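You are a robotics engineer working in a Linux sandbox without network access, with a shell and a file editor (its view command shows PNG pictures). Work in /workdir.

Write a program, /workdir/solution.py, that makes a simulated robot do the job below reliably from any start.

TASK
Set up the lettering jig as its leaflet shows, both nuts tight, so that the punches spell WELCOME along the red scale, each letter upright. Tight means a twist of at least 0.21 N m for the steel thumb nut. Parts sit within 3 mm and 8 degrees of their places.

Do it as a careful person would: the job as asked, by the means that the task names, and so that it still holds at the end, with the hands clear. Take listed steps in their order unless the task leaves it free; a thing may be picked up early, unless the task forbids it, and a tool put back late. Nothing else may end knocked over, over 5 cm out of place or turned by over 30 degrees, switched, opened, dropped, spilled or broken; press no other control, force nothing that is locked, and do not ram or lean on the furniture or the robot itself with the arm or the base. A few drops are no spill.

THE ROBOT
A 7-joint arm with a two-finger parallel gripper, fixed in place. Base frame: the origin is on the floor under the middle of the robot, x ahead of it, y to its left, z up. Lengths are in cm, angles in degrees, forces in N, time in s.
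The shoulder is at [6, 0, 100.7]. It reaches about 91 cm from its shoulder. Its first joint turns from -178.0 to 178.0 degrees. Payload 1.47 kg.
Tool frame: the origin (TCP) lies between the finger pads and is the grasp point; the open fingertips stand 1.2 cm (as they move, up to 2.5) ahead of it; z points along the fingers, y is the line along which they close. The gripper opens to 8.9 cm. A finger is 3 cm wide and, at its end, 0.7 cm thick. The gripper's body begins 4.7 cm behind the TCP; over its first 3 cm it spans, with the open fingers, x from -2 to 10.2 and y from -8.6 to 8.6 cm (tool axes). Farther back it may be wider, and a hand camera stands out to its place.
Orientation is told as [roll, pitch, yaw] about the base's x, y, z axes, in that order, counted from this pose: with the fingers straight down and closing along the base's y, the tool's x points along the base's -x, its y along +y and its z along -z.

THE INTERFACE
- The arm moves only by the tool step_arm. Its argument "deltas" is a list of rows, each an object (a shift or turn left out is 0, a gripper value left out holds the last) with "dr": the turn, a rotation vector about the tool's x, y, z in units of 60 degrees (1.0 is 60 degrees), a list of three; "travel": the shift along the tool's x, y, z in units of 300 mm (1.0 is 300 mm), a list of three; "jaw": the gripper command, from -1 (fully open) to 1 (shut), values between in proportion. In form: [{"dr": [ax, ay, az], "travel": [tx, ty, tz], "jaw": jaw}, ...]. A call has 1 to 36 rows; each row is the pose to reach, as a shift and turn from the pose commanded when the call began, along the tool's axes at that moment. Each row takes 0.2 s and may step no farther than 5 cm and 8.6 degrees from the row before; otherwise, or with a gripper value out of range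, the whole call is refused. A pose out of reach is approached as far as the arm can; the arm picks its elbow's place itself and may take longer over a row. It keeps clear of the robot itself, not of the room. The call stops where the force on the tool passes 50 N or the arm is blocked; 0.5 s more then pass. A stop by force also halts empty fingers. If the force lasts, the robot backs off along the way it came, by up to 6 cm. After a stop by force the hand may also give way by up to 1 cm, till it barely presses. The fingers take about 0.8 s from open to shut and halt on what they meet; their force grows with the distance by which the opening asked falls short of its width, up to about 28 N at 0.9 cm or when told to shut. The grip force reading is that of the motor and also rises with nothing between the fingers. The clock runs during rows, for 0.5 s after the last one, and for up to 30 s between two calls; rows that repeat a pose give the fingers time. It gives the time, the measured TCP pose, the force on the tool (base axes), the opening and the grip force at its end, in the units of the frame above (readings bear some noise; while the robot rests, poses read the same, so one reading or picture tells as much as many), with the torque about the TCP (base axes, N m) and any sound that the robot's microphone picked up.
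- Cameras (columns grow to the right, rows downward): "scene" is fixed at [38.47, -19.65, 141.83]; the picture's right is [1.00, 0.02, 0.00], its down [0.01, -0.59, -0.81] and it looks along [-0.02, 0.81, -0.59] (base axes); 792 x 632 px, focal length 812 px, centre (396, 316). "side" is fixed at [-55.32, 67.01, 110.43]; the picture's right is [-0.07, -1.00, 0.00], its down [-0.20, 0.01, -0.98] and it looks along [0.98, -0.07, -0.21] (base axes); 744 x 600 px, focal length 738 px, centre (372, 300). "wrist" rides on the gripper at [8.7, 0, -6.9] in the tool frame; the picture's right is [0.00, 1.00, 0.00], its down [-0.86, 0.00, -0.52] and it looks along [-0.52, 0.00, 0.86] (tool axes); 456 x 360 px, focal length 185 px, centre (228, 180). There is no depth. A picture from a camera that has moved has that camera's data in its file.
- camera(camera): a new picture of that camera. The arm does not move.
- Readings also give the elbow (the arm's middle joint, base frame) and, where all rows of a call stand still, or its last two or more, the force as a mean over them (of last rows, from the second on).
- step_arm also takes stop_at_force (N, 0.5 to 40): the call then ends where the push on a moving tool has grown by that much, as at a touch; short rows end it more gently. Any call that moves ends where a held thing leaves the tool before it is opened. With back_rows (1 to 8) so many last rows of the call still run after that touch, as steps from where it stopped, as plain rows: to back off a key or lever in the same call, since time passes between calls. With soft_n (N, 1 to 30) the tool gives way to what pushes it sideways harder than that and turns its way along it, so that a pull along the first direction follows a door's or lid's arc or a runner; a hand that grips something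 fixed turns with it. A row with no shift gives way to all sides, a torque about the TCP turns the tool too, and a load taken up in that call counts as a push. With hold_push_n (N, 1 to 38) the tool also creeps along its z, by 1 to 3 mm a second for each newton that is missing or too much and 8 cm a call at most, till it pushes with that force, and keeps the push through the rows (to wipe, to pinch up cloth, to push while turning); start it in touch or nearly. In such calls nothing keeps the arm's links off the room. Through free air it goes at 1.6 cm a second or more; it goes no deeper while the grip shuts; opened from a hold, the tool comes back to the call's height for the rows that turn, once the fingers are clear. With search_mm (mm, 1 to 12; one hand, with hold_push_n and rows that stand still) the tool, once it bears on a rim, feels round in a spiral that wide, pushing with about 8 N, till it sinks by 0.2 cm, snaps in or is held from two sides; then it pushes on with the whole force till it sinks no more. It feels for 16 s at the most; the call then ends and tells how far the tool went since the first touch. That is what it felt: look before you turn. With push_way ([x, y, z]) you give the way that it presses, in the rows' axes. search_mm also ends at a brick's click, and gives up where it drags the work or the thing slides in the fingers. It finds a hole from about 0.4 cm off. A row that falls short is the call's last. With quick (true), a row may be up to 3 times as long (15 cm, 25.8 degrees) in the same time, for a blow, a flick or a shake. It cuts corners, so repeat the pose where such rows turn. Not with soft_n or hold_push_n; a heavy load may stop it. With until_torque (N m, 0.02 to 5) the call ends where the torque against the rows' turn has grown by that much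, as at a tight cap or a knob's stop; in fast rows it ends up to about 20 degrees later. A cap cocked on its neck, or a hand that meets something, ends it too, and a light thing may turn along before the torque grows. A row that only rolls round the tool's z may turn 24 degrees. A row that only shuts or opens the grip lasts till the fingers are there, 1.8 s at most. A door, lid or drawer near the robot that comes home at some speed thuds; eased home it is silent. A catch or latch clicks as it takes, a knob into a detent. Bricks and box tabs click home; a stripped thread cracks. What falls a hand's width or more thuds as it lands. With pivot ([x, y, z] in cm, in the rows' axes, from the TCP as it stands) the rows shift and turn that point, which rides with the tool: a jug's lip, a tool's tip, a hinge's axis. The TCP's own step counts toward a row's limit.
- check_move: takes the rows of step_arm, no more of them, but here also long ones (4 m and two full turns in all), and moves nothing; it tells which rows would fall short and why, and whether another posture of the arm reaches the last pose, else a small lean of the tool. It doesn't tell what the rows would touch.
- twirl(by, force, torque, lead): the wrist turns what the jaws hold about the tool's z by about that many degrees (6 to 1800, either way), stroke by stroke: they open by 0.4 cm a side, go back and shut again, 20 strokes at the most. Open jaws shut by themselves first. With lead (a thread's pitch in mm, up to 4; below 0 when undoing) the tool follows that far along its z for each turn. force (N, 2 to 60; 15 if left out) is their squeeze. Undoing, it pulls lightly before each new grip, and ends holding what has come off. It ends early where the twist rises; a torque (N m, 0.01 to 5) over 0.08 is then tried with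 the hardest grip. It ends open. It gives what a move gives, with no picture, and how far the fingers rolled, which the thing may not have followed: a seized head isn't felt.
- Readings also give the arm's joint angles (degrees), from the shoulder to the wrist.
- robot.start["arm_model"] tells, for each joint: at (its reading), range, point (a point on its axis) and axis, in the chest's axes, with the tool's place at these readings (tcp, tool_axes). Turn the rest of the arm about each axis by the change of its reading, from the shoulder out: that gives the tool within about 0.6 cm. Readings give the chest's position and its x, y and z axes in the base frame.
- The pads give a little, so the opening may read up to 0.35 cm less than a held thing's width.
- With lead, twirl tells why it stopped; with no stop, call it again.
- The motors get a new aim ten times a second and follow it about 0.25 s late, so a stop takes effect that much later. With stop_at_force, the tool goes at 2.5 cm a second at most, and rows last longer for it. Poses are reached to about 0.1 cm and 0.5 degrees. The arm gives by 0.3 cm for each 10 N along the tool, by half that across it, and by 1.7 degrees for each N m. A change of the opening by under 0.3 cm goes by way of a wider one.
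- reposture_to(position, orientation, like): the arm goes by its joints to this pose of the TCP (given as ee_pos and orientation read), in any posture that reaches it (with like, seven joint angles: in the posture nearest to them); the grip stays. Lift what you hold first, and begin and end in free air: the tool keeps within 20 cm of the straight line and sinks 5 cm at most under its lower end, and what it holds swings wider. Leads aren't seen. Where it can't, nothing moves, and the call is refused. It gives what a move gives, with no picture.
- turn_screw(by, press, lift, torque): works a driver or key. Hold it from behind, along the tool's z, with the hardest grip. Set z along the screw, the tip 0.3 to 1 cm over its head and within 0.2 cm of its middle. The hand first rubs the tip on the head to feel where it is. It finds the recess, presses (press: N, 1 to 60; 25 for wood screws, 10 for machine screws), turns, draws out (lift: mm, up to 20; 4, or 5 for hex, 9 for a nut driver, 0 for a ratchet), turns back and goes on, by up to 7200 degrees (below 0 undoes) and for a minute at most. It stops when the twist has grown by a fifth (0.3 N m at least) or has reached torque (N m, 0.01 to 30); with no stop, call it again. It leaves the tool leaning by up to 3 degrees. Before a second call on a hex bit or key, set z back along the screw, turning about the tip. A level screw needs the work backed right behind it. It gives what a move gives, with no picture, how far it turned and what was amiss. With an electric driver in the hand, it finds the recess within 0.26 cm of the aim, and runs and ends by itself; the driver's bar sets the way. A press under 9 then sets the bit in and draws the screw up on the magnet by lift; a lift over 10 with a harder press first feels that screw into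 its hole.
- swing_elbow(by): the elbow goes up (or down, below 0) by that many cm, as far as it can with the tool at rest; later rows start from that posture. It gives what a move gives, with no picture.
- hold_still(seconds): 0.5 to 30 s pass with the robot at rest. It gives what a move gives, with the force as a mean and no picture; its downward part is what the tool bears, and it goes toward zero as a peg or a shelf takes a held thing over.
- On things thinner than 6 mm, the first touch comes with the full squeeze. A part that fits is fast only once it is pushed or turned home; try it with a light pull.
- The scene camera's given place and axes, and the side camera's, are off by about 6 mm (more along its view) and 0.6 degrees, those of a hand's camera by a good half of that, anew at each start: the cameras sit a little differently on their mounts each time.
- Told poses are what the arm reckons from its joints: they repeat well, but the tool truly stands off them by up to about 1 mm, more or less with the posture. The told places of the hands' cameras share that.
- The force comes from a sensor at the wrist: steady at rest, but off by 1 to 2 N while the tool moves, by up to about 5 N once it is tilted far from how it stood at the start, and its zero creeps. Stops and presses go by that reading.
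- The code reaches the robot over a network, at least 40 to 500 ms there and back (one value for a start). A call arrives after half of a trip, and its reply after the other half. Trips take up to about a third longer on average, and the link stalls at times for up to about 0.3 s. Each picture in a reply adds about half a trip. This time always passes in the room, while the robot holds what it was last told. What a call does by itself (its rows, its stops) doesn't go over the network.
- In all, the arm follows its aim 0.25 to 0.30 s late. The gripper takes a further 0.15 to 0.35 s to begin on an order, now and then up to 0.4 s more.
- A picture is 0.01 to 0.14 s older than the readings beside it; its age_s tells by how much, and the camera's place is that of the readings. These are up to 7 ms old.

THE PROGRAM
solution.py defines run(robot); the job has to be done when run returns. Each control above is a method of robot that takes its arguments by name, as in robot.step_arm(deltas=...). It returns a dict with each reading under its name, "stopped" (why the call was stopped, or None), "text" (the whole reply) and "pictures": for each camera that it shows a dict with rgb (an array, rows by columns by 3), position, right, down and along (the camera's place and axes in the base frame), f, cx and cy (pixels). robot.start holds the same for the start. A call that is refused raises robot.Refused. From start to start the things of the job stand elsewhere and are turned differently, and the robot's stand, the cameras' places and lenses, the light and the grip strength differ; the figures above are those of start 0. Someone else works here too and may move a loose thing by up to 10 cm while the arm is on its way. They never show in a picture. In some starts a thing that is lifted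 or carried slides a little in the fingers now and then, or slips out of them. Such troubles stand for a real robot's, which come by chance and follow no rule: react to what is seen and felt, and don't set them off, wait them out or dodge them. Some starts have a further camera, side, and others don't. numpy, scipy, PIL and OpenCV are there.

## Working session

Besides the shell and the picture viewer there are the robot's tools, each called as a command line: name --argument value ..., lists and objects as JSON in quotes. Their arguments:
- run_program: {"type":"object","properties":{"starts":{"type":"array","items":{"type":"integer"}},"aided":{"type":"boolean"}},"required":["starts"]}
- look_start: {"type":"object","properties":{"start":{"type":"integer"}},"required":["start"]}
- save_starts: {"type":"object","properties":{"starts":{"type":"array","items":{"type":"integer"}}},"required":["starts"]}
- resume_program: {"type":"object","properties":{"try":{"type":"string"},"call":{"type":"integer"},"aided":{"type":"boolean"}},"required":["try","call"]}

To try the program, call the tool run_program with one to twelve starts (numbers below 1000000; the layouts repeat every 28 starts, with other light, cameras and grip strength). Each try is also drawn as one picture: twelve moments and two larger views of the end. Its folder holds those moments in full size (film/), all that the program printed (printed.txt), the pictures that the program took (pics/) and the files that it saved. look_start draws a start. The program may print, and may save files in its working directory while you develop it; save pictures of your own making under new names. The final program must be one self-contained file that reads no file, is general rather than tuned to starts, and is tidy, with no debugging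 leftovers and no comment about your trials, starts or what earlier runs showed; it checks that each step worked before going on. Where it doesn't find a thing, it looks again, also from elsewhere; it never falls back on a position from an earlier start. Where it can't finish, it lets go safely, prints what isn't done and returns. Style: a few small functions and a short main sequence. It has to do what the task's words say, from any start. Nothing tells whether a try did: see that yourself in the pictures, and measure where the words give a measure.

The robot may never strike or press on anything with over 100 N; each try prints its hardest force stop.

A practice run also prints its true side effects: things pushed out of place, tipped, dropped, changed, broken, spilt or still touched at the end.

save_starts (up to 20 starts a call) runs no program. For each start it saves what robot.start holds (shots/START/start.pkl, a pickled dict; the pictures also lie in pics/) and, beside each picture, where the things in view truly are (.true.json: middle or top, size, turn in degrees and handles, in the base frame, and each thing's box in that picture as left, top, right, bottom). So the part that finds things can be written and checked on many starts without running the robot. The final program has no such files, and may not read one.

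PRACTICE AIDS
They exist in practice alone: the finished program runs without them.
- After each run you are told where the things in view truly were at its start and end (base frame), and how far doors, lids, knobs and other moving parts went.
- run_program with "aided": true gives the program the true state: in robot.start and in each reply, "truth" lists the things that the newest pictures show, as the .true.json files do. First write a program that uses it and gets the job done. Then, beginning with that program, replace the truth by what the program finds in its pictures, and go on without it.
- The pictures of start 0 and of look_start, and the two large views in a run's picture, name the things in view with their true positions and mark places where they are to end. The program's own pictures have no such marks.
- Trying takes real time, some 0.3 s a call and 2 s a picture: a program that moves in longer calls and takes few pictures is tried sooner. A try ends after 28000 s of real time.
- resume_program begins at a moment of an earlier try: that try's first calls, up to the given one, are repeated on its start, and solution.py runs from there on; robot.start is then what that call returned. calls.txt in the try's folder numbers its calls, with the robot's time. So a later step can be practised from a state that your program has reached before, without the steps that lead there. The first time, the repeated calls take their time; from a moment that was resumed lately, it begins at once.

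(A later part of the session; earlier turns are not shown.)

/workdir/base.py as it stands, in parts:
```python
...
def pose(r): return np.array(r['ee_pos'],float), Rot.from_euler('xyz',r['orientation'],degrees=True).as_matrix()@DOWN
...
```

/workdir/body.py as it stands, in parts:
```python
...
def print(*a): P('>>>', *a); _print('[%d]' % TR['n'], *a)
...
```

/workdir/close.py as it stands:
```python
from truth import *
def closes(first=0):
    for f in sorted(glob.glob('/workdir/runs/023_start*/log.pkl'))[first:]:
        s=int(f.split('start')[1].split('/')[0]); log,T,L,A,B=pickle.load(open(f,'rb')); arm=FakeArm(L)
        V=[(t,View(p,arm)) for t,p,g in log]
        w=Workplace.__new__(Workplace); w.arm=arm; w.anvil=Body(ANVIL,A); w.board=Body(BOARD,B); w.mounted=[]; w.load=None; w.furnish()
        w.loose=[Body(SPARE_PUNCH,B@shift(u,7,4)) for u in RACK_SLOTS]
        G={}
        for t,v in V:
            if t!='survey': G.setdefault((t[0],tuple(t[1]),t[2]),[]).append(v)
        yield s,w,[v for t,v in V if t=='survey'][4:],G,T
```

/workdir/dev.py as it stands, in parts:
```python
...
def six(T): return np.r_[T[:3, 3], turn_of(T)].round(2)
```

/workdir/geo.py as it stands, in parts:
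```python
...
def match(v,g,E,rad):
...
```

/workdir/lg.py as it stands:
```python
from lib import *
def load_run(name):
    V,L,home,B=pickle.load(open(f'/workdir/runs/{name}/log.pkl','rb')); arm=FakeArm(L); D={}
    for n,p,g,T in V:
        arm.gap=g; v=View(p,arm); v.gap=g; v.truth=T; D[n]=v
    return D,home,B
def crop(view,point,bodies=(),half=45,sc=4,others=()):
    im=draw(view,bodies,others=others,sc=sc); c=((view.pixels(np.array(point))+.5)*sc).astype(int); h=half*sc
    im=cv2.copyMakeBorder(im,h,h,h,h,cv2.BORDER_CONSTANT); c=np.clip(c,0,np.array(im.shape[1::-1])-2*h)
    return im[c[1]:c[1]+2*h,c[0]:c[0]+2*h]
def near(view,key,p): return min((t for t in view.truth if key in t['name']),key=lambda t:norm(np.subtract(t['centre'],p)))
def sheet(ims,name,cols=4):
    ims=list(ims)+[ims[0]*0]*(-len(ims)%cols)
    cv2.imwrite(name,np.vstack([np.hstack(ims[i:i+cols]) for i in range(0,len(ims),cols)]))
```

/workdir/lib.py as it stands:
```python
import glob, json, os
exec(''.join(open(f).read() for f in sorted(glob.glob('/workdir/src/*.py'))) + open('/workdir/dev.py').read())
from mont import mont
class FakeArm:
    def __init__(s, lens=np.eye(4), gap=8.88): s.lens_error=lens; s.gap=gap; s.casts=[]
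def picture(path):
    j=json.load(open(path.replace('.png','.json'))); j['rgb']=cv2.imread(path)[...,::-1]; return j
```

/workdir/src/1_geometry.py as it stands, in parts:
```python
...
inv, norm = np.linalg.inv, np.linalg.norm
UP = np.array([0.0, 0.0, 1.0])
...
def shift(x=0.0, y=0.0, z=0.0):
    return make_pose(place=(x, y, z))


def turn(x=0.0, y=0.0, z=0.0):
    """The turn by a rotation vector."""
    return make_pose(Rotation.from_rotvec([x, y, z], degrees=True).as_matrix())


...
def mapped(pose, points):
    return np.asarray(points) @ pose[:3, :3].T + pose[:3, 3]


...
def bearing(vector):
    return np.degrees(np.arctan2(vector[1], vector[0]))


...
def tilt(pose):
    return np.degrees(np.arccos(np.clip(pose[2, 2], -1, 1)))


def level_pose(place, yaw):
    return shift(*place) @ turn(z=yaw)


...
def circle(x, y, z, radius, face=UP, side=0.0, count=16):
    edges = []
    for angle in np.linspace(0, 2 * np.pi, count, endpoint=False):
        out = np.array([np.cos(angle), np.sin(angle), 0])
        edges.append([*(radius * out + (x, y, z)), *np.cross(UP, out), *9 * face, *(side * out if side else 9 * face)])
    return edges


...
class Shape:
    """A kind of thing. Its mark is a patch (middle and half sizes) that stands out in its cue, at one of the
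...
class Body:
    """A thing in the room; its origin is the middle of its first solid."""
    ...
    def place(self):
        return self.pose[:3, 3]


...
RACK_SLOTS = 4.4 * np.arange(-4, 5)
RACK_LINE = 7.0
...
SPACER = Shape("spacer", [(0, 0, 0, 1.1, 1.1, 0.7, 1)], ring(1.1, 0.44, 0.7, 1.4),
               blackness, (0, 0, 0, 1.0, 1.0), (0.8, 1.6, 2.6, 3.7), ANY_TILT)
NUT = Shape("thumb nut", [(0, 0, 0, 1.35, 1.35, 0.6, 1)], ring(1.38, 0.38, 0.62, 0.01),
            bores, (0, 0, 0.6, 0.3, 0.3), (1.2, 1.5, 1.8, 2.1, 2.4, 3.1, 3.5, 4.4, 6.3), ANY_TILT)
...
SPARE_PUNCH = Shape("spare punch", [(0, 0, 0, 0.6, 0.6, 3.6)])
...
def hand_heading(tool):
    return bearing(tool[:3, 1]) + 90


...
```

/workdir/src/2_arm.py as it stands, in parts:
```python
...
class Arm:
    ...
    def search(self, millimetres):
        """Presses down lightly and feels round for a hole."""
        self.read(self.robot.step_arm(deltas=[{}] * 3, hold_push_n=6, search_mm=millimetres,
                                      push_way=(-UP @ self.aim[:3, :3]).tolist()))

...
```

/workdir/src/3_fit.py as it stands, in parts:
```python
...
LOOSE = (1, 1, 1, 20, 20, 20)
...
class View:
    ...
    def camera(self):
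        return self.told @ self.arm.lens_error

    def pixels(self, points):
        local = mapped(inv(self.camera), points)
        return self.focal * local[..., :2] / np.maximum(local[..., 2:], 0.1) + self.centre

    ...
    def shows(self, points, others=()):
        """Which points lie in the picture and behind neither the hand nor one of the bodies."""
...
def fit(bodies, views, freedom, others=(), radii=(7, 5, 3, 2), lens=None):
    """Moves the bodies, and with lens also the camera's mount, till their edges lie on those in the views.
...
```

View /workdir/pics/a.png

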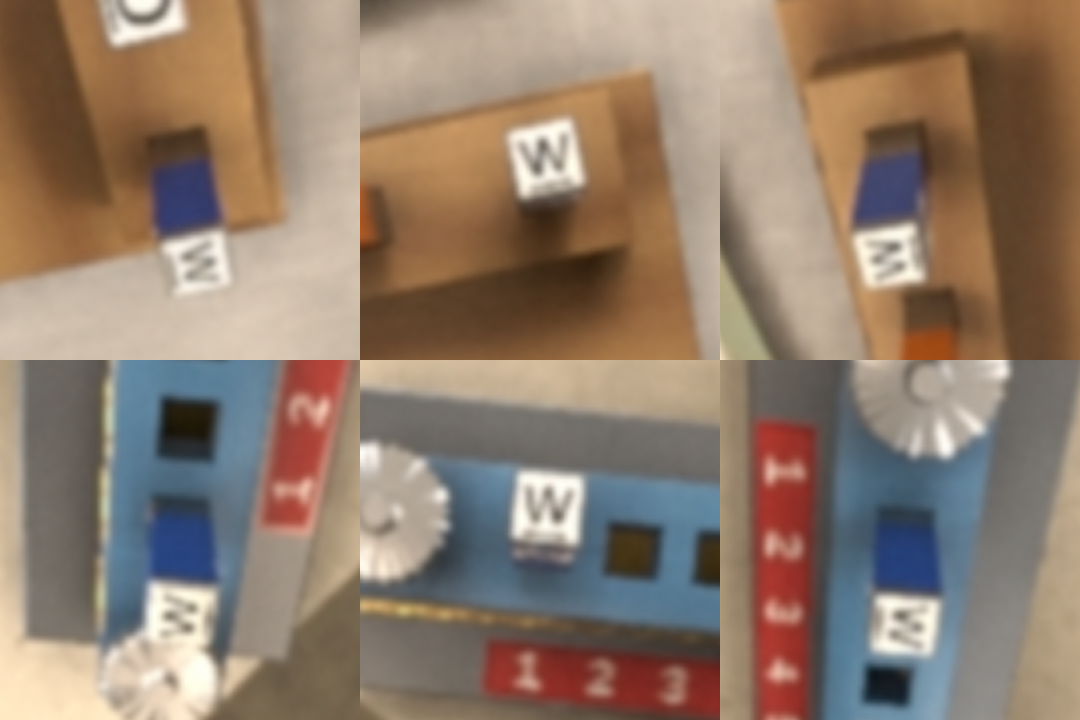

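```bash
cd /workdir && cat > t20.py <<'E'
from lg import *
names=sorted(os.path.basename(os.path.dirname(p)) for p in glob.glob('runs/02[38]_*/log.pkl'))
res=collections.defaultdict(list)
for name in names:
    try: D,home,B=load_run(name)
    except Exception as e: print(name,e); continue
    vs=[D[n] for n in sorted(D) if n<27][-9:]
    if name.startswith('028'): vs+= [D[n] for n in sorted(D) if 270<n<330 ]
    rack=[Body(SPARE_PUNCH,B@shift(u,RACK_LINE,4)) for u in RACK_SLOTS]
    for L,b in zip('ACEELMNOW',rack):
        for v in vs:
            if name.startswith('028') and L=='W' and v not in vs[:9] and name[-2:] in('t0','26'): continue
            for s in range(4):
                f=b.pose@turn(z=90*s); eye=v.camera[:3,3]-b.place
                c=eye@f[:3,0]/norm(eye)
                if c<0.3 or norm(eye)>35: continue
                pts=mapped(f,[[(0.6,y,z) for y in(-.25,0,.25)] for z in (1,1.5,2,2.5,3)])
                if not v.shows(pts.reshape(-1,3),[r for r in rack if r is not b]).all(): continue
                px=v.pixels(pts).round().astype(int)
                h=v.hue[px[...,1],px[...,0]];st=v.strength[px[...,1],px[...,0]]
                res[L,s].append((bearing([np.cos(np.radians(h)).mean(),np.sin(np.radians(h)).mean()]),np.median(st),*st.mean(1)))
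for k in sorted(res):
    r=np.array(res[k]); 
    if k[1]!=2: print(k,len(r),'hue',np.percentile(r[:,0],[3,20,50,80,97]).round(),'str',np.percentile(r[:,1],[3,50,97]),'by z',np.median(r[:,2:],0))
E
python3 t20.py
```

```text
023_start46 too many values to unpack (expected 4)
023_start47 too many values to unpack (expected 4)
023_start48 too many values to unpack (expected 4)
023_start49 too many values to unpack (expected 4)
023_start50 too many values to unpack (expected 4)
023_start51 too many values to unpack (expected 4)
023_start52 too many values to unpack (expected 4)
023_start53 too many values to unpack (expected 4)
023_start54 too many values to unpack (expected 4)
023_start55 too many values to unpack (expected 4)
023_start57 too many values to unpack (expected 4)
023_start60 too many values to unpack (expected 4)
('A', 0) 11 hue [64. 66. 69. 71. 75.] str [0.05 0.05 0.11] by z [0.06 0.06 0.05 0.05 0.05]
('A', 1) 8 hue [ 66.  70.  75. 101. 104.] str [0.02 0.04 0.06] by z [0.04 0.04 0.04 0.04 0.04]
('A', 3) 4 hue [61. 61. 61. 62. 63.] str [0.08 0.09 0.1 ] by z [0.09 0.09 0.09 0.09 0.08]
('C', 0) 13 hue [112. 133. 135. 144. 146.] str [0.35 0.44 0.56] by z [0.42 0.45 0.45 0.45 0.43]
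('C', 1) 7 hue [136. 140. 144. 144. 147.] str [0.38 0.44 0.5 ] by z [0.42 0.45 0.46 0.46 0.4 ]
('C', 3) 1 hue [112. 112. 112. 112. 112.] str [0.15 0.15 0.15] by z [0.32 0.29 0.15 0.11 0.12]
('E', 0) 18 hue [14. 16. 19. 23. 31.] str [0.47 0.62 0.68] by z [0.61 0.62 0.63 0.63 0.62]
('E', 1) 17 hue [11. 12. 13. 14. 17.] str [0.5  0.59 0.63] by z [0.58 0.59 0.6  0.6  0.56]
('E', 3) 2 hue [28. 28. 29. 29. 30.] str [0.28 0.28 0.28] by z [0.62 0.62 0.28 0.09 0.12]
('L', 0) 13 hue [79. 80. 82. 83. 83.] str [0.62 0.9  1.03] by z [0.87 0.89 0.9  0.91 0.91]
('L', 1) 16 hue [80. 81. 83. 83. 86.] str [0.52 0.74 0.83] by z [0.71 0.74 0.75 0.76 0.69]
('L', 3) 2 hue [71. 71. 71. 71. 71.] str [0.23 0.27 0.31] by z [1.13 1.15 0.26 0.08 0.18]
('M', 0) 9 hue [-51. -51. -50. -48. -45.] str [0.36 0.43 0.49] by z [0.42 0.43 0.43 0.44 0.44]
('M', 1) 17 hue [-56. -55. -55. -54. -52.] str [0.35 0.4  0.44] by z [0.38 0.4  0.4  0.41 0.39]
('N', 0) 10 hue [-13. -12. -12. -11. -10.] str [0.29 0.3  0.32] by z [0.3  0.3  0.3  0.3  0.29]
('N', 1) 13 hue [-25. -20. -19. -18. -13.] str [0.17 0.25 0.27] by z [0.25 0.26 0.26 0.26 0.25]
('O', 0) 5 hue [58. 58. 58. 59. 60.] str [0.65 0.69 0.73] by z [0.68 0.68 0.71 0.7  0.59]
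('O', 1) 9 hue [58. 59. 60. 61. 63.] str [0.4  0.64 0.7 ] by z [0.56 0.64 0.65 0.66 0.54]
('O', 3) 1 hue [51. 51. 51. 51. 51.] str [0.25 0.25 0.25] by z [0.7  0.68 0.24 0.09 0.15]
('W', 0) 2 hue [-97. -97. -97. -96. -96.] str [0.22 0.23 0.23] by z [0.22 0.23 0.23 0.24 0.18]
('W', 1) 7 hue [-118. -116. -115. -115. -111.] str [0.31 0.36 0.39] by z [0.34 0.35 0.35 0.36 0.33]
```

```bash
cd /workdir && grep -n "load \[" runs/028_start2[2467]/trace.txt runs/028_start21/trace.txt | cut -c1-150 | awk '{ $1=$1; print }' | sed 's/runs.028_//; s/.trace.txt:[0-9]*://' | head -60; cat > t21.py <<'E'
from lg import *
D,home,B=load_run('028_start0')
ims=[]
for n,key,sh in ((119,'spacer',SPACER),(143,'spacer',SPACER),(191,'nut',NUT)):
    v=D[n]; t=near(v,key,v.tool[:3,3]); b=Body(sh,level_pose(t['centre'],0))
    print(t, six(inv(v.tool)@b.pose))
    ims.append(crop(v,t['centre'],half=40,sc=4)); ims.append(crop(v,t['centre'],[b],half=40,sc=4))
sheet(ims[::2]+ims[1::2],'pics/a.png',3)
E
python3 t21.py
```

```text
start22[61] load [ 0.08 0. 0.01 -0. -0.09 -0.17] err[0.06 0.04 0.15] tilt 0/0
start22[107] load [-0.28 0.02 -0.19 -0. -1.85 -0. ] err[-0.08 -0.28 -0.17] tilt 2/0
start22[131] load [-0.27 0.02 -0.27 0. -1.74 0. ] err[-0.13 -0.23 -0.2 ] tilt 2/0
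start22[142] load [-0.15 0.01 -0.04 -0.01 3.67 0. ] err[-0.13 -0.21 -0.24] tilt 4/9
start22[168] load [-0.03 -0.02 0.02 0.9 0.1 -0.06] err[0.02 0.03 0.16] tilt 1/1
start22[184] load [-0.02 0.01 0.02 -0.03 0.11 -0.11] err[0.06 0.03 0.12] tilt 0/2
start22[208] load [-0.16 0.03 -0.05 -0. -0.47 -0. ] err[ 0. -0.06 0.03] tilt 0/0
start22[232] load [-0.09 0.02 0.05 -0.01 0.83 -0. ] err[ 0. -0.01 0.19] tilt 1/1
start26[39] load [-0.01 0.03 -0.04 -0.01 0.07 -0.12] err[-0.04 -0.08 0.08] tilt 0/0
start26[85] load [-0.2 0.04 -0.21 -0.01 -1.76 -0. ] err[-0.13 -0.19 -0.12] tilt 2/0
start26[96] load [-0.14 0.01 -0.11 0. -0.65 -0. ] err[-0.18 -0.36 -0.21] tilt 1/1
start26[120] load [-0.19 0.03 -0.27 -0.01 -1.15 -0. ] err[-0.13 -0.21 -0.15] tilt 1/1
start26[131] load [-0.13 0.01 -0.15 -0. 2.36 0. ] err[-0.23 -0.24 -0.25] tilt 2/7
start26[155] load [ 0. 0.03 0.05 -0.02 0.14 -0.1 ] err[-0.05 -0.06 0.12] tilt 0/0
start26[211] load [-0.13 0.01 -0.07 -0. -0.33 0. ] err[-0.05 -0.23 -0.07] tilt 1/0
start26[235] load [-0.02 0.04 0.04 -0.02 0.82 0. ] err[-0.06 -0.02 0.17] tilt 1/3
start26[310] load [-0.02 -0.08 -0.08 0.41 0.02 0.01] err[-0.02 -0. -0.1 ] tilt 0/2
start27[39] load [ 0.09 -0. 0.01 -0. 0.07 0.01] err[-0.08 0.03 0.19] tilt 0/0
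start27[96] load [ 0.05 0.01 0.01 0.01 1.1 -0. ] err[0.12 0.98 0.02] tilt 1/1
start27[101] load [ 0.01 -0. 0.06 0. 1.24 -0. ] err[0.16 0.96 0.05] tilt 2/2
start27[119] load [-0.18 0.03 -0.19 -0.01 -0.75 -0. ] err[-0.16 -0.18 -0.16] tilt 1/3
start21[39] load [ 0.07 0. 0.01 -0.01 0.21 -0.01] err[-0.14 0.12 -0. ] tilt 0/0
start21[63] load [-0.24 0.03 -0.27 -0.01 -1.64 -0. ] err[-0.17 -0.18 -0.31] tilt 2/0
start21[70] load [-0.29 -0.01 0.04 0. -0.63 -0. ] err[-0.12 -0.44 -0.42] tilt 1/23
start21[77] load [-0.05 0.01 -0.05 -0. -0.14 0. ] err[-0.17 -0.5 -0.48] tilt 0/24
start21[95] load [-0.38 0.02 -0.2 0. -1.72 -0. ] err[-0.12 -0.27 -0.36] tilt 2/1
start21[104] load [-0.21 0.01 0.03 0.01 1.47 -0. ] err[-0.15 -0.47 -0.47] tilt 2/19
start21[122] load [-0.33 0.03 -0.23 -0.01 -1.76 -0. ] err[-0.16 -0.2 -0.37] tilt 2/0
start21[127] load [-0.05 -0.01 -0.04 0. 3.33 0. ] err[-0.11 -0.32 -0.45] tilt 3/10
start21[153] load [-0.13 0.01 -0.32 -0. 0.24 -0. ] err[-0.09 -0.12 -0.36] tilt 0/3
start21[158] load [-0.09 0. 0.07 0. 3.01 -0. ] err[-0.14 -0.06 -0.32] tilt 3/9
start21[165] load [-0.13 0. -0.15 -0. 1.51 -0. ] err[-0.08 -0.18 -0.52] tilt 1/5
start21[170] load [-0.08 0.01 -0.17 0. 1.83 0. ] err[-0.12 -0.26 -0.71] tilt 2/4
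start21[186] load [-0.21 0.04 -0.3 -0.02 -1.8 -0. ] err[-0.12 -0.22 -0.3 ] tilt 2/0
start21[191] load [-0.15 0.01 -0.13 -0. -0.41 -0. ] err[-0.19 -0.36 -0.37] tilt 1/2
start21[198] load [-0.06 -0. -0.07 -0. 0.17 0. ] err[-0.18 -0.37 -0.5 ] tilt 0/2
start21[205] load [-0.1 0.01 -0.09 -0. 0.28 0. ] err[-0.11 -0.5 -0.52] tilt 0/2
start21[221] load [-0.22 0.04 -0.27 -0.01 -2.09 -0. ] err[-0.16 -0.08 -0.22] tilt 2/1
start21[228] load [-0.14 0.01 -0.14 -0. -0.56 0. ] err[-0.13 -0.23 -0.39] tilt 1/2
start21[235] load [-0.08 0. -0.07 -0. -0.07 0. ] err[-0.14 -0.32 -0.46] tilt 0/3
start21[242] load [-0.14 -0. -0.12 0.01 0.34 0. ] err[-0.08 -0.49 -0.56] tilt 1/3
start21[282] load [-0.2 0.03 -0.32 -0.02 -1.83 -0. ] err[-0.12 -0.14 -0.27] tilt 2/0
start21[289] load [-0.15 0.02 -0.17 -0.01 -0.77 -0. ] err[-0.13 -0.35 -0.41] tilt 1/1
start21[296] load [-0.04 0.01 -0.07 -0. -0.74 -0. ] err[-0.2 -0.39 -0.57] tilt 1/1
start21[307] load [-0.25 0.01 0.05 -0. 0.7 0. ] err[-0.13 -0.52 -0.6 ] tilt 0/19
start21[323] load [-0.22 0.05 -0.35 -0.01 -1.26 -0. ] err[-0.12 -0.17 -0.35] tilt 1/1
start21[330] load [-0.15 0.01 -0.07 -0.01 -0.41 0. ] err[-0.19 -0.33 -0.46] tilt 0/2
start21[337] load [-0.05 0.01 -0.06 0. -0.61 -0. ] err[-0.16 -0.47 -0.56] tilt 0/1
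start21[361] load [-0.23 0.03 -0.27 -0.01 -0.04 -0. ] err[-0.11 -0.15 -0.45] tilt 0/1
start21[366] load [-0.12 0.01 -0.2 0. -0.39 -0. ] err[-0.13 -0.26 -0.62] tilt 1/0
start21[375] load [-0.05 0. -0.08 0. -0.23 0. ] err[-0.12 -0.34 -0.7 ] tilt 0/1
start21[382] load [-0.04 0.01 -0.09 -0. 0.71 0. ] err[-0.08 -0.42 -0.75] tilt 1/2
start21[398] load [-0.27 0.04 -0.33 -0.02 -1.98 -0. ] err[-0.1 -0.15 -0.34] tilt 2/0
start21[403] load [-0.18 0.02 -0.16 -0.01 -0.39 0. ] err[-0.12 -0.39 -0.5 ] tilt 0/2
start21[408] load [-0.07 0. -0.07 0. -0. 0. ] err[-0.17 -0.41 -0.52] tilt 0/2
start21[415] load [-0.07 -0. -0.06 0.01 0.43 0. ] err[-0.14 -0.52 -0.63] tilt 1/3
start21[431] load [-0.26 0.04 -0.34 -0.02 -1.54 -0. ] err[-0.16 -0.22 -0.34] tilt 2/0
start21[436] load [-0.18 0.01 -0.17 0. -0.17 -0. ] err[-0.16 -0.34 -0.45] tilt 1/2
start21[441] load [-0.06 0.01 -0.05 0. -0.07 0. ] err[-0.1 -0.41 -0.46] tilt 0/2
start21[467] load [-0.28 0.05 -0.35 -0.01 -1.42 -0. ] err[-0.14 -0.21 -0.34] tilt 1/0
{'name': 'black spacer', 'centre': [9.9, 70.2, 82.7], 'size': [2.2, 2.2, 1.4], 'yaw': -142.0, 'tilt': 0, 'foot_top_z': [82.0, 83.4]} [ -0.03  -0.08   1.92 123.26 130.69   0.08]
{'name': 'black spacer', 'centre': [28.5, 66.5, 82.7], 'size': [2.2, 2.2, 1.4], 'yaw': -34.0, 'tilt': 3, 'foot_top_z': [81.9, 83.4]} [ -0.04  -0.06   2.11 139.37 113.61  -0.29]
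{'name': 'steel thumb nut', 'centre': [9.8, 70.1, 82.4], 'size': [2.9, 2.9, 1.3], 'yaw': 15.0, 'tilt': 0, 'foot_top_z': [81.8, 83.1]} [ -0.12  -0.12   2.17 123.4  130.99   0.27]
```

View /workdir/pics/a.png

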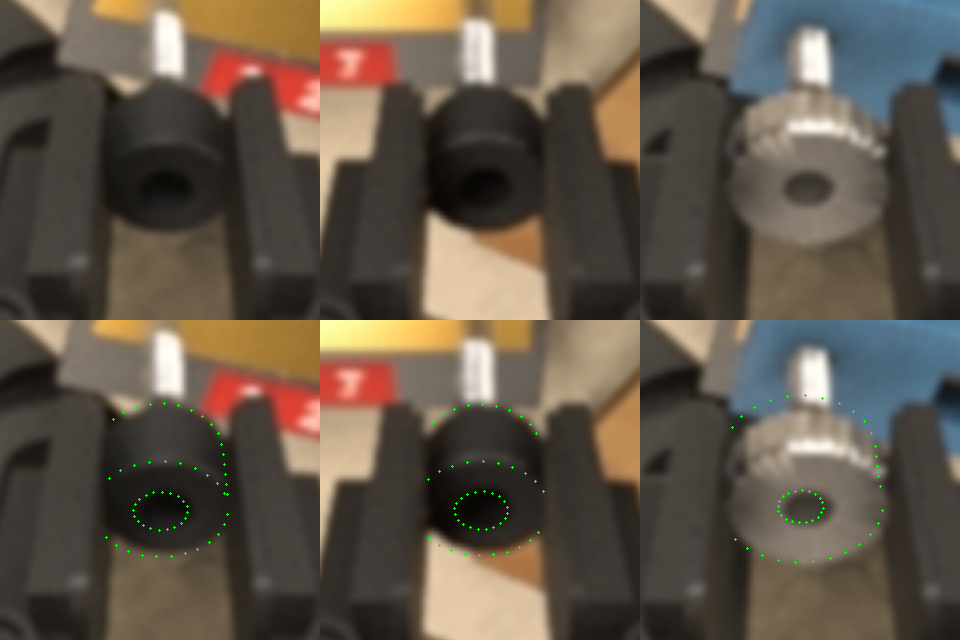

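```bash
cd /workdir && cat > t22.py <<'E'
from lg import *
import re,sys
cases={'spacer':[],'nut':[]}; insp={'spacer':[],'nut':[]}
for s in (0,21,22,26,27):
    name=f'028_start{s}'; D,home,B=load_run(name); last=None; first=False
    for l in open(f'runs/{name}/trace.txt'):
        m=re.match(r'\[(\d+)\]\s+(\w+) (.*)',l)
        if not m: continue
        n=int(m[1])
        if m[2]=='grip': last='spacer' if 'spacer' in l else 'nut' if 'nut' in l else None; first=True
        if m[2]=='load' and last and first and len(cases[last])<14:
            v=D[n]; t=near(v,last,v.tool[:3,3]); first=False
            if t['tilt']<4 and not(s==27 and n==96): cases[last].append((v,t))
        if m[2]=='inspect' and 'True' in l and ('spacer' in l or 'nut' in l):
            k='spacer' if 'spacer' in l else 'nut'; vs=[D[i] for i in sorted(D) if i<=n][-3:]
            p=mapped(B,[float(x) for x in re.search(r'True \[(.*?)\]',l)[1].split()]); t=near(vs[-1],k,p)
            if t['tilt']<3 and len(insp[k])<16: insp[k].append((vs,t))
def mk(k,r,hz,zb=None,bore=None):
    if k=='spacer': return Shape('s',[(0,0,0,1.1,1.1,.7,1)],[e for s in(-1,1) for e in circle(0,0,s*hz,r,s*UP,1.4,28)+circle(0,0,s*.7,bore or .44,s*UP,count=20)])
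    return Shape('n',[(0,0,0,1.35,1.35,.6,1)],[e for s in(-1,1) for e in circle(0,0,s*hz,r,s*UP,.01,28)+circle(0,0,s*(zb or .62),bore or .38,s*UP,count=20)])
for k,grid in (('spacer',[(1.1,.7),(1.07,.66),(1.05,.63),(1.03,.63),(1.05,.58),(1.0,.6)]),('nut',[(1.38,.62),(1.38,.52),(1.38,.45),(1.35,.52),(1.35,.45),(1.32,.52),(1.4,.42)])):
    for r,hz in grid:
        sh=mk(k,r,hz); E=[];S=[];E2=[];S2=[]
        for v,t in cases[k]:
            b=Body(sh,level_pose(t['centre'],hand_heading(v.tool))); p0=b.pose
            S.append(fit([b],[v],(.5,.1,.5,.3,2,.3),(),(4,3,2))[0]); E.append(six(inv(p0)@b.pose)[[0,2,4]])
        for vs,t in insp[k]:
            b=Body(sh,level_pose(t['centre'],0)); p0=b.pose
            S2.append(fit([b],vs,LOOSE,(),(4,3,2))[0]); E2.append([b.place[2]-p0[2,3],tilt(b.pose)])
        print(k,r,hz,len(E),'hand',np.mean(E,0),np.std(E,0),'%.2f'%np.mean(S),'| table',len(E2),np.mean(E2,0),np.std(E2,0),'%.2f %.2f'%(np.mean(S2),np.min(S2)))
E
python3 t22.py
```

```text
spacer 1.1 0.7 14 hand [-0.37 -0.52 -0.98] [0.05 0.08 0.59] 0.87 | table 16 [-0.09  1.1 ] [0.06 0.61] 0.82 0.62
spacer 1.07 0.66 14 hand [-0.11 -0.24 -0.81] [0.04 0.06 0.54] 0.85 | table 16 [-0.08  1.29] [0.06 0.57] 0.82 0.61
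spacer 1.05 0.63 14 hand [ 0.07 -0.04 -0.65] [0.04 0.05 0.48] 0.83 | table 16 [-0.07  1.46] [0.06 0.59] 0.78 0.55
spacer 1.03 0.63 14 hand [ 0.17  0.07 -0.56] [0.05 0.04 0.48] 0.83 | table 16 [-0.08  1.84] [0.06 0.76] 0.69 0.49
spacer 1.05 0.58 14 hand [ 0.21  0.12 -0.4 ] [0.06 0.06 0.38] 0.74 | table 16 [-0.06  1.73] [0.06 0.74] 0.75 0.55
spacer 1.0 0.6 14 hand [ 0.41  0.34 -0.41] [0.06 0.04 0.4 ] 0.75 | table 16 [-0.1   4.23] [0.1  1.88] 0.53 0.40
nut 1.38 0.62 6 hand [-0.25 -0.1   0.41] [0.09 0.16 0.32] 0.70 | table 11 [0.09 4.17] [0.09 2.03] 0.73 0.60
nut 1.38 0.52 6 hand [-0.15  0.03  1.14] [0.12 0.12 0.26] 0.66 | table 11 [0.12 4.24] [0.08 2.24] 0.74 0.57
nut 1.38 0.45 6 hand [-0.26 -0.    1.25] [0.25 0.13 0.87] 0.70 | table 11 [0.14 4.66] [0.08 2.12] 0.73 0.55
nut 1.35 0.52 6 hand [-0.18  0.03  1.23] [0.15 0.09 0.48] 0.67 | table 11 [0.14 4.38] [0.08 2.31] 0.70 0.56
nut 1.35 0.45 6 hand [-0.2   0.04  1.23] [0.25 0.15 0.92] 0.69 | table 11 [0.16 5.18] [0.08 2.35] 0.66 0.52
nut 1.32 0.52 6 hand [-0.11  0.09  1.33] [0.16 0.1  0.57] 0.68 | table 11 [0.17 5.4 ] [0.08 1.98] 0.65 0.49
nut 1.4 0.42 6 hand [-0.29 -0.03  1.24] [0.25 0.12 0.93] 0.69 | table 11 [0.14 4.72] [0.08 2.47] 0.74 0.54
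```

```bash
cd /workdir && sed -n '1,200p' runs/028_start27/trace.txt | cut -c1-190 | awk 'NR<3 || (NR>9 && NR<44)'; echo; sed -n '1,200p' runs/028_start24/trace.txt | cut -c1-190 | head -32
```

```text
[26] stock -CEELM-OW [('ate', -8.0, -6.6, 1.6, 3), ('bar', -8.0, -0.0, 2.2, 1), ('cer', 9.6, -11.3, 0.7, 90), ('cer', 11.9, 12.1, 0.5, 2), ('nut', 16.8, 0.5, 1.1, 2), ('nut', 8.6, 2.4, 1.1, 
[26] survey lens [ 0.11 -0.11 -0.04 -0.32 0.1 0.18] anvil [ 24.69 60.85 75. -0. -0.01 -45.04] board [ 46.65 32.53 74.53 0.01 0.01 -44.89]
[48] inspect door plate True [-35.5 4.5 1.6] ratings 0.77 0.77 1 err[-0.12 0.03 0.22] tilt 4/0 in anvil [ -0.01 -0.03 1.12 -0.05 6.23 -179.42]
[48] == installed door plate
[54] inspect spacer True [ 9.6 -11.3 0.6] ratings 0.75 0.75 1 err[-0.03 0.03 0.08] tilt 89/90 
[54] grip spacer cost 5.45 direct True open 2.8 lean 48 wrist 31 spare 37.3 hold [-0.8 -0. 2.71] cpu 1
[59] >>> Trouble: the fingers did not get hold.
[83] refind anvil [-0.02 -0.02 0. -0. 0.01 0.11] [(68.5), (59.8)] 
[83] refind punch board [35.54 -4.41 -0.48 -0. 0.01 0.34] [(51.9), (54.0)] err[-0.01 -0.02 -0.97] tilt 0/0
[83] anvil 12 [-0. 0. 0.] share 0.76 
[83] stock -CEELM-OW [('bar', -8.0, -0.0, 2.2, 1), ('cer', 12.0, 12.1, 0.4, 2), ('nut', 8.6, 2.4, 1.1, 3), ('nut', 16.8, 0.5, 1.0, 2), ('cer', 9.5, -10.7, 0.6, 89)]
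[89] inspect spacer True [12. 12. 0.3] ratings 0.81 0.81 1 err[-0.05 -0.04 0.1 ] tilt 0/0 
[89] grip spacer cost 0.00 direct True open 3.6 lean 0 wrist 2 spare 6.2 hold [ 0. -0. 2.08] cpu 0
[93] closed gap 2.11 off [-0.02 -0.03 0.02] F [ 0.1 0.3 -0.1] hover [0.8]
[96] load [ 0.05 0.01 0.01 0.01 1.1 -0. ] err[0.12 0.98 0.02] tilt 1/1
[96] anvil 1 [-0. 0. 0.] share 0.67 err[-0.03 0.05 0.1 ] tilt 0/0
[99] search [-0.07 0.25 0.04] z 83.46 
[99] lower False drop 0.00 [ 0.33 0.1 4.55 0.31 -0.5 -0.92] F [-2.9 1.8 4.8]
[101] load [ 0.01 -0. 0.06 0. 1.24 -0. ] err[0.16 0.96 0.05] tilt 2/2
[101] anvil 1 [-0. 0. 0.] share 0.66 err[-0.03 0.05 0.1 ] tilt 0/0
[104] search [-0.07 -0.03 -4.43] z 83.35 stopped in row 3: it sank and bears again, or is held from two sides; 
[105] lower True drop 0.00 [-0.48 -0.25 0.04 -0.59 0.34 0.85] F [ 0. -0.1 0.3]
[112] anvil 3 [ 0.02 -0.03 -0.21] share 0.73 err[-0.04 0.01 0.1 ] tilt 0/0
[112] inspect spacer True [-44. 3.5 2.3] ratings 0.04 0.94 229 err[-0.12 -0.01 0.03] tilt 3/0 in anvil [ -8.45 -1.16 1.82 -1.04 2.9 -107.8 ]
[112] grip spacer cost 0.25 direct True open 3.6 lean 3 wrist 23 spare 7.2 hold [0.8 0. 2.08] cpu 0
[116] closed gap 2.21 off [-0. -0.03 0.08] F [ 0.2 -0.1 -0.3] hover [0.89]
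[119] load [-0.18 0.03 -0.19 -0.01 -0.75 -0. ] err[-0.16 -0.18 -0.16] tilt 1/3
[119] anvil 1 [-0. 0. -0.] share 0.66 err[-0.04 0.01 0.1 ] tilt 0/0
[122] search [-0.15 -0.22 -4.52] z 83.38 stopped in row 3: it sank and bears again, or is held from two sides; 
[123] lower True drop 0.00 [-0.2 0.09 -0.24 0.03 -0.59 -0.22] F [-0.1 -0.3 1.6]
[130] anvil 3 [ 0.01 0.01 -0.08] share 0.73 err[-0.03 0. 0.1 ] tilt 0/0
[130] inspect spacer True [-45. 4.6 2.3] ratings 0.91 0.91 1 err[-0.14 -0.02 0. ] tilt 2/0 in anvil [ -9.47 -0.06 1.8 1.06 1.75 -22.54]
[130] == installed spacer
[136] inspect spacer True [ 9.5 -10.8 0.5] ratings 0.71 0.71 1 err[-0.06 -0.03 -0.07] tilt 88/90 
[136] grip spacer cost 5.43 direct False open 3.6 lean 49 wrist -107 spare 23.2 hold [-1.19 -0. 2.28] cpu 2
[140] closed gap 2.04 off [ 0.02 -0.08 -0.04] F [-2. -1.5 3. ] hover [0.82]

[26] stock -CEELM-OW [('ate', -8.1, -6.6, 1.7, 1), ('bar', -7.4, -3.0, 2.2, 1), ('nut', -2.9, 3.3, 1.1, 2), ('cer', 1.4, -12.4, 0.3, 3), ('nut', 8.2, -1.5, 1.1, 1), ('cer', 11.4, -10.4, 0.8,
[26] survey lens [-0.17 -0.43 -0.35 0.11 0.05 -0.08] anvil [ 24.71 67.99 75.17 -0. -0.01 -44.93] board [ 46.82 40.52 74.72 0. 0.05 -44.88]
[27] STOP stopped in row 22: the force on the tool passed its limit at 50 N (the readings are from after the stop); the commanded pose is now the measured one [18.81, 72.08, 80.79] [-0.8, -0
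[28] REPOSE [-37.1, 27.9, 127.2, 122.4, -30.1, 57.7, 22.3] None
[32] closed gap 0.81 off [-0.06 -0.04 -0. ] F [-2.6 1. -0.3] hover []
[40] refind anvil [ 1.06 -2.23 -0. 0. 0.01 11.65] [(71.5), (65.7)] err[0.08 0.05 0.27] tilt 0/0
[43] closed gap 0.81 off [-0.02 -0.02 -0.03] F [-1.1 0.2 -0.1] hover []
[51] refind anvil [ 1.13 -3. -0. 0. 0.01 15.25] [(70.3), (65.6)] err[-0.01 0.06 0.27] tilt 0/0
[57] inspect door plate True [-8.1 -6.6 1.6] ratings 0.69 0.69 1 err[0.05 0.17 0.44] tilt 0/0 
[57] grip door plate None
[57] grip door plate cost 0.09 direct False open 5.0 lean 0 wrist 81 spare 20.8 hold [-0. -0. 2.22] cpu 0
[63] inspect guide bar True [-7.5 -3. 2.2] ratings 0.85 0.85 1 err[0.04 0.2 0.33] tilt 0/0 
[63] grip guide bar cost 0.09 direct False open 4.6 lean 0 wrist 81 spare 17.3 hold [-0. 0. 2.] cpu 0
[67] closed gap 3.21 off [0.03 0.01 0.02] F [-0.6 0.2 0.3] hover [0.89]
[68] >>> Trouble: there is no room to put the guide bar down.
[69] >>> Trouble: there is no room to put the guide bar down.
[70] >>> Trouble: there is no room to put the guide bar down.
[71] >>> Trouble: there is no room to put the guide bar down.
[72] >>> Trouble: there is no room to put the guide bar down.
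[73] >>> Trouble: there is no room to put the guide bar down.
[73] >>> Not done, as it was tried six times: set the door plate; set the spacer; set the spacer; set the guide bar; set the thumb nut; set the thumb nut; tighten a thumb nut; tighten a thum
[74] >>> The hand could not withdraw: there is no room to put the guide bar down.
[74] real 177 cpu 21 pictures 26
```

```bash
cd /workdir && sed -n '44,52p' runs/028_start27/trace.txt | cut -c1-190; cat t15.py; grep -n "Trouble\|set aside\|grip" runs/028_start21/trace.txt | cut -c1-150 | head -20
```

```text
[141] >>> Trouble: there is no room to put the spacer down.
[142] >>> Trouble: there is no room to put the spacer down.
[143] >>> Trouble: there is no room to put the spacer down.
[144] >>> Trouble: there is no room to put the spacer down.
[145] >>> Trouble: there is no room to put the spacer down.
[146] >>> Trouble: there is no room to put the spacer down.
[146] >>> Not done, as it was tried six times: set the spacer; set the guide bar; set the thumb nut; set the thumb nut; tighten a thumb nut; tighten a thumb nut; tighten a thumb nut; set the
[147] >>> The hand could not withdraw: there is no room to put the spacer down.
[147] real 530 cpu 86 pictures 55
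from close import *
for s,w,SV,G,T in closes(int(__import__('sys').argv[1])):
    t0=time.time(); w.failures=[]; w.home=w.anvil.pose; w.take_stock(SV); print(s,''.join(b.shape.letter or '-' for b in w.loose[:9]),len(w.loose)-9,'%.0fs'%(time.time()-t0),'studs',[round(radius(mapped(w.anvil.pose,(u,0,0))),1) for u in STUDS])
    r=max(radius(mapped(w.anvil.pose,(u,0,0))) for u in STUDS)
    w.anvil.pose=w.anvil.pose@shift(0,-max(0,r-70.4)*1.2,0)
    for part in STACK+NUTS+WORD:
        b=next((b for b in w.loose if b.shape is part.shape),None)
        if b is None: print('  missing',part.shape.name); continue
        b.pose=settled(b,w.things(b)); t0=time.time()
        g=best_grip(b,[w.anvil.pose@part.pose@f for f in b.shape.turns],w.things(b),[])
        if not g or g.cost>1 or time.time()-t0>5: print('  ',b.shape.name,mapped(inv(w.board.pose),b.place).round(1),'tilt %.0f'%tilt(b.pose),g and 'cost %.2f %s open %.1f lean %.0f hold %s'%(g.cost,g.direct,g.opening,180-tilt(g.tool),six(inv(g.tool)@g.pose)[:3]),'%.1fs'%(time.time()-t0))
        w.loose.remove(b); w.mounted.append(part)
4:[32] grip door plate cost 0.17 direct True open 5.0 lean 0 wrist 83 spare 30.4 hold [0. 0. 2.22] cpu 0
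14:[56] grip spacer cost 0.00 direct True open 3.6 lean 0 wrist -3 spare 23.2 hold [0. 0. 2.08] cpu 0
32:[88] grip spacer cost 0.23 direct True open 3.6 lean 2 wrist 20 spare 1.8 hold [-0.8 0. 2.08] cpu 0
46:[115] grip spacer cost 0.03 direct True open 3.6 lean 0 wrist -46 spare 4.1 hold [ 0. -0. 2.08] cpu 0
60:[146] grip spacer cost 0.91 direct True open 3.6 lean 14 wrist 17 spare 4.0 hold [-0.68 0. 2.1 ] cpu 0
76:[173] set aside [-44. -3. 0.3]
79:[179] grip spacer cost 0.00 direct True open 3.6 lean 0 wrist 5 spare 11.0 hold [-0. 0. 2.08] cpu 0
96:[208] set aside [-46. -3. 0.3]
99:[214] grip spacer cost 0.00 direct True open 3.6 lean 0 wrist 3 spare 9.3 hold [-0. 0. 2.08] cpu 0
117:[245] set aside [-46. -3. 0.3]
118:[245] >>> Trouble: the spacer does not get to its seat.
125:[275] grip spacer cost 1.16 direct True open 3.6 lean 0 wrist 2 spare 9.3 hold [ 0. -0. 2.62] cpu 15
145:[310] set aside [-42. -3. 0.4]
148:[316] grip spacer cost 1.16 direct True open 3.6 lean 0 wrist 13 spare 12.0 hold [0. 0. 2.62] cpu 13
168:[354] grip spacer cost 0.66 direct True open 3.6 lean 1 wrist 17 spare 3.6 hold [-0.68 0. 2.1 ] cpu 0
186:[385] set aside [-44. -5. 0.4]
188:[391] grip spacer cost 0.00 direct True open 3.6 lean 0 wrist 3 spare 12.2 hold [0. 0. 2.08] cpu 0
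204:[418] set aside [-44. -5. 0.4]
206:[424] grip spacer cost 0.00 direct True open 3.6 lean 0 wrist 4 spare 12.1 hold [0. 0. 2.08] cpu 0
223:[460] grip spacer cost 0.00 direct True open 3.6 lean 0 wrist 7 spare 2.6 hold [0. 0. 2.08] cpu 0
```

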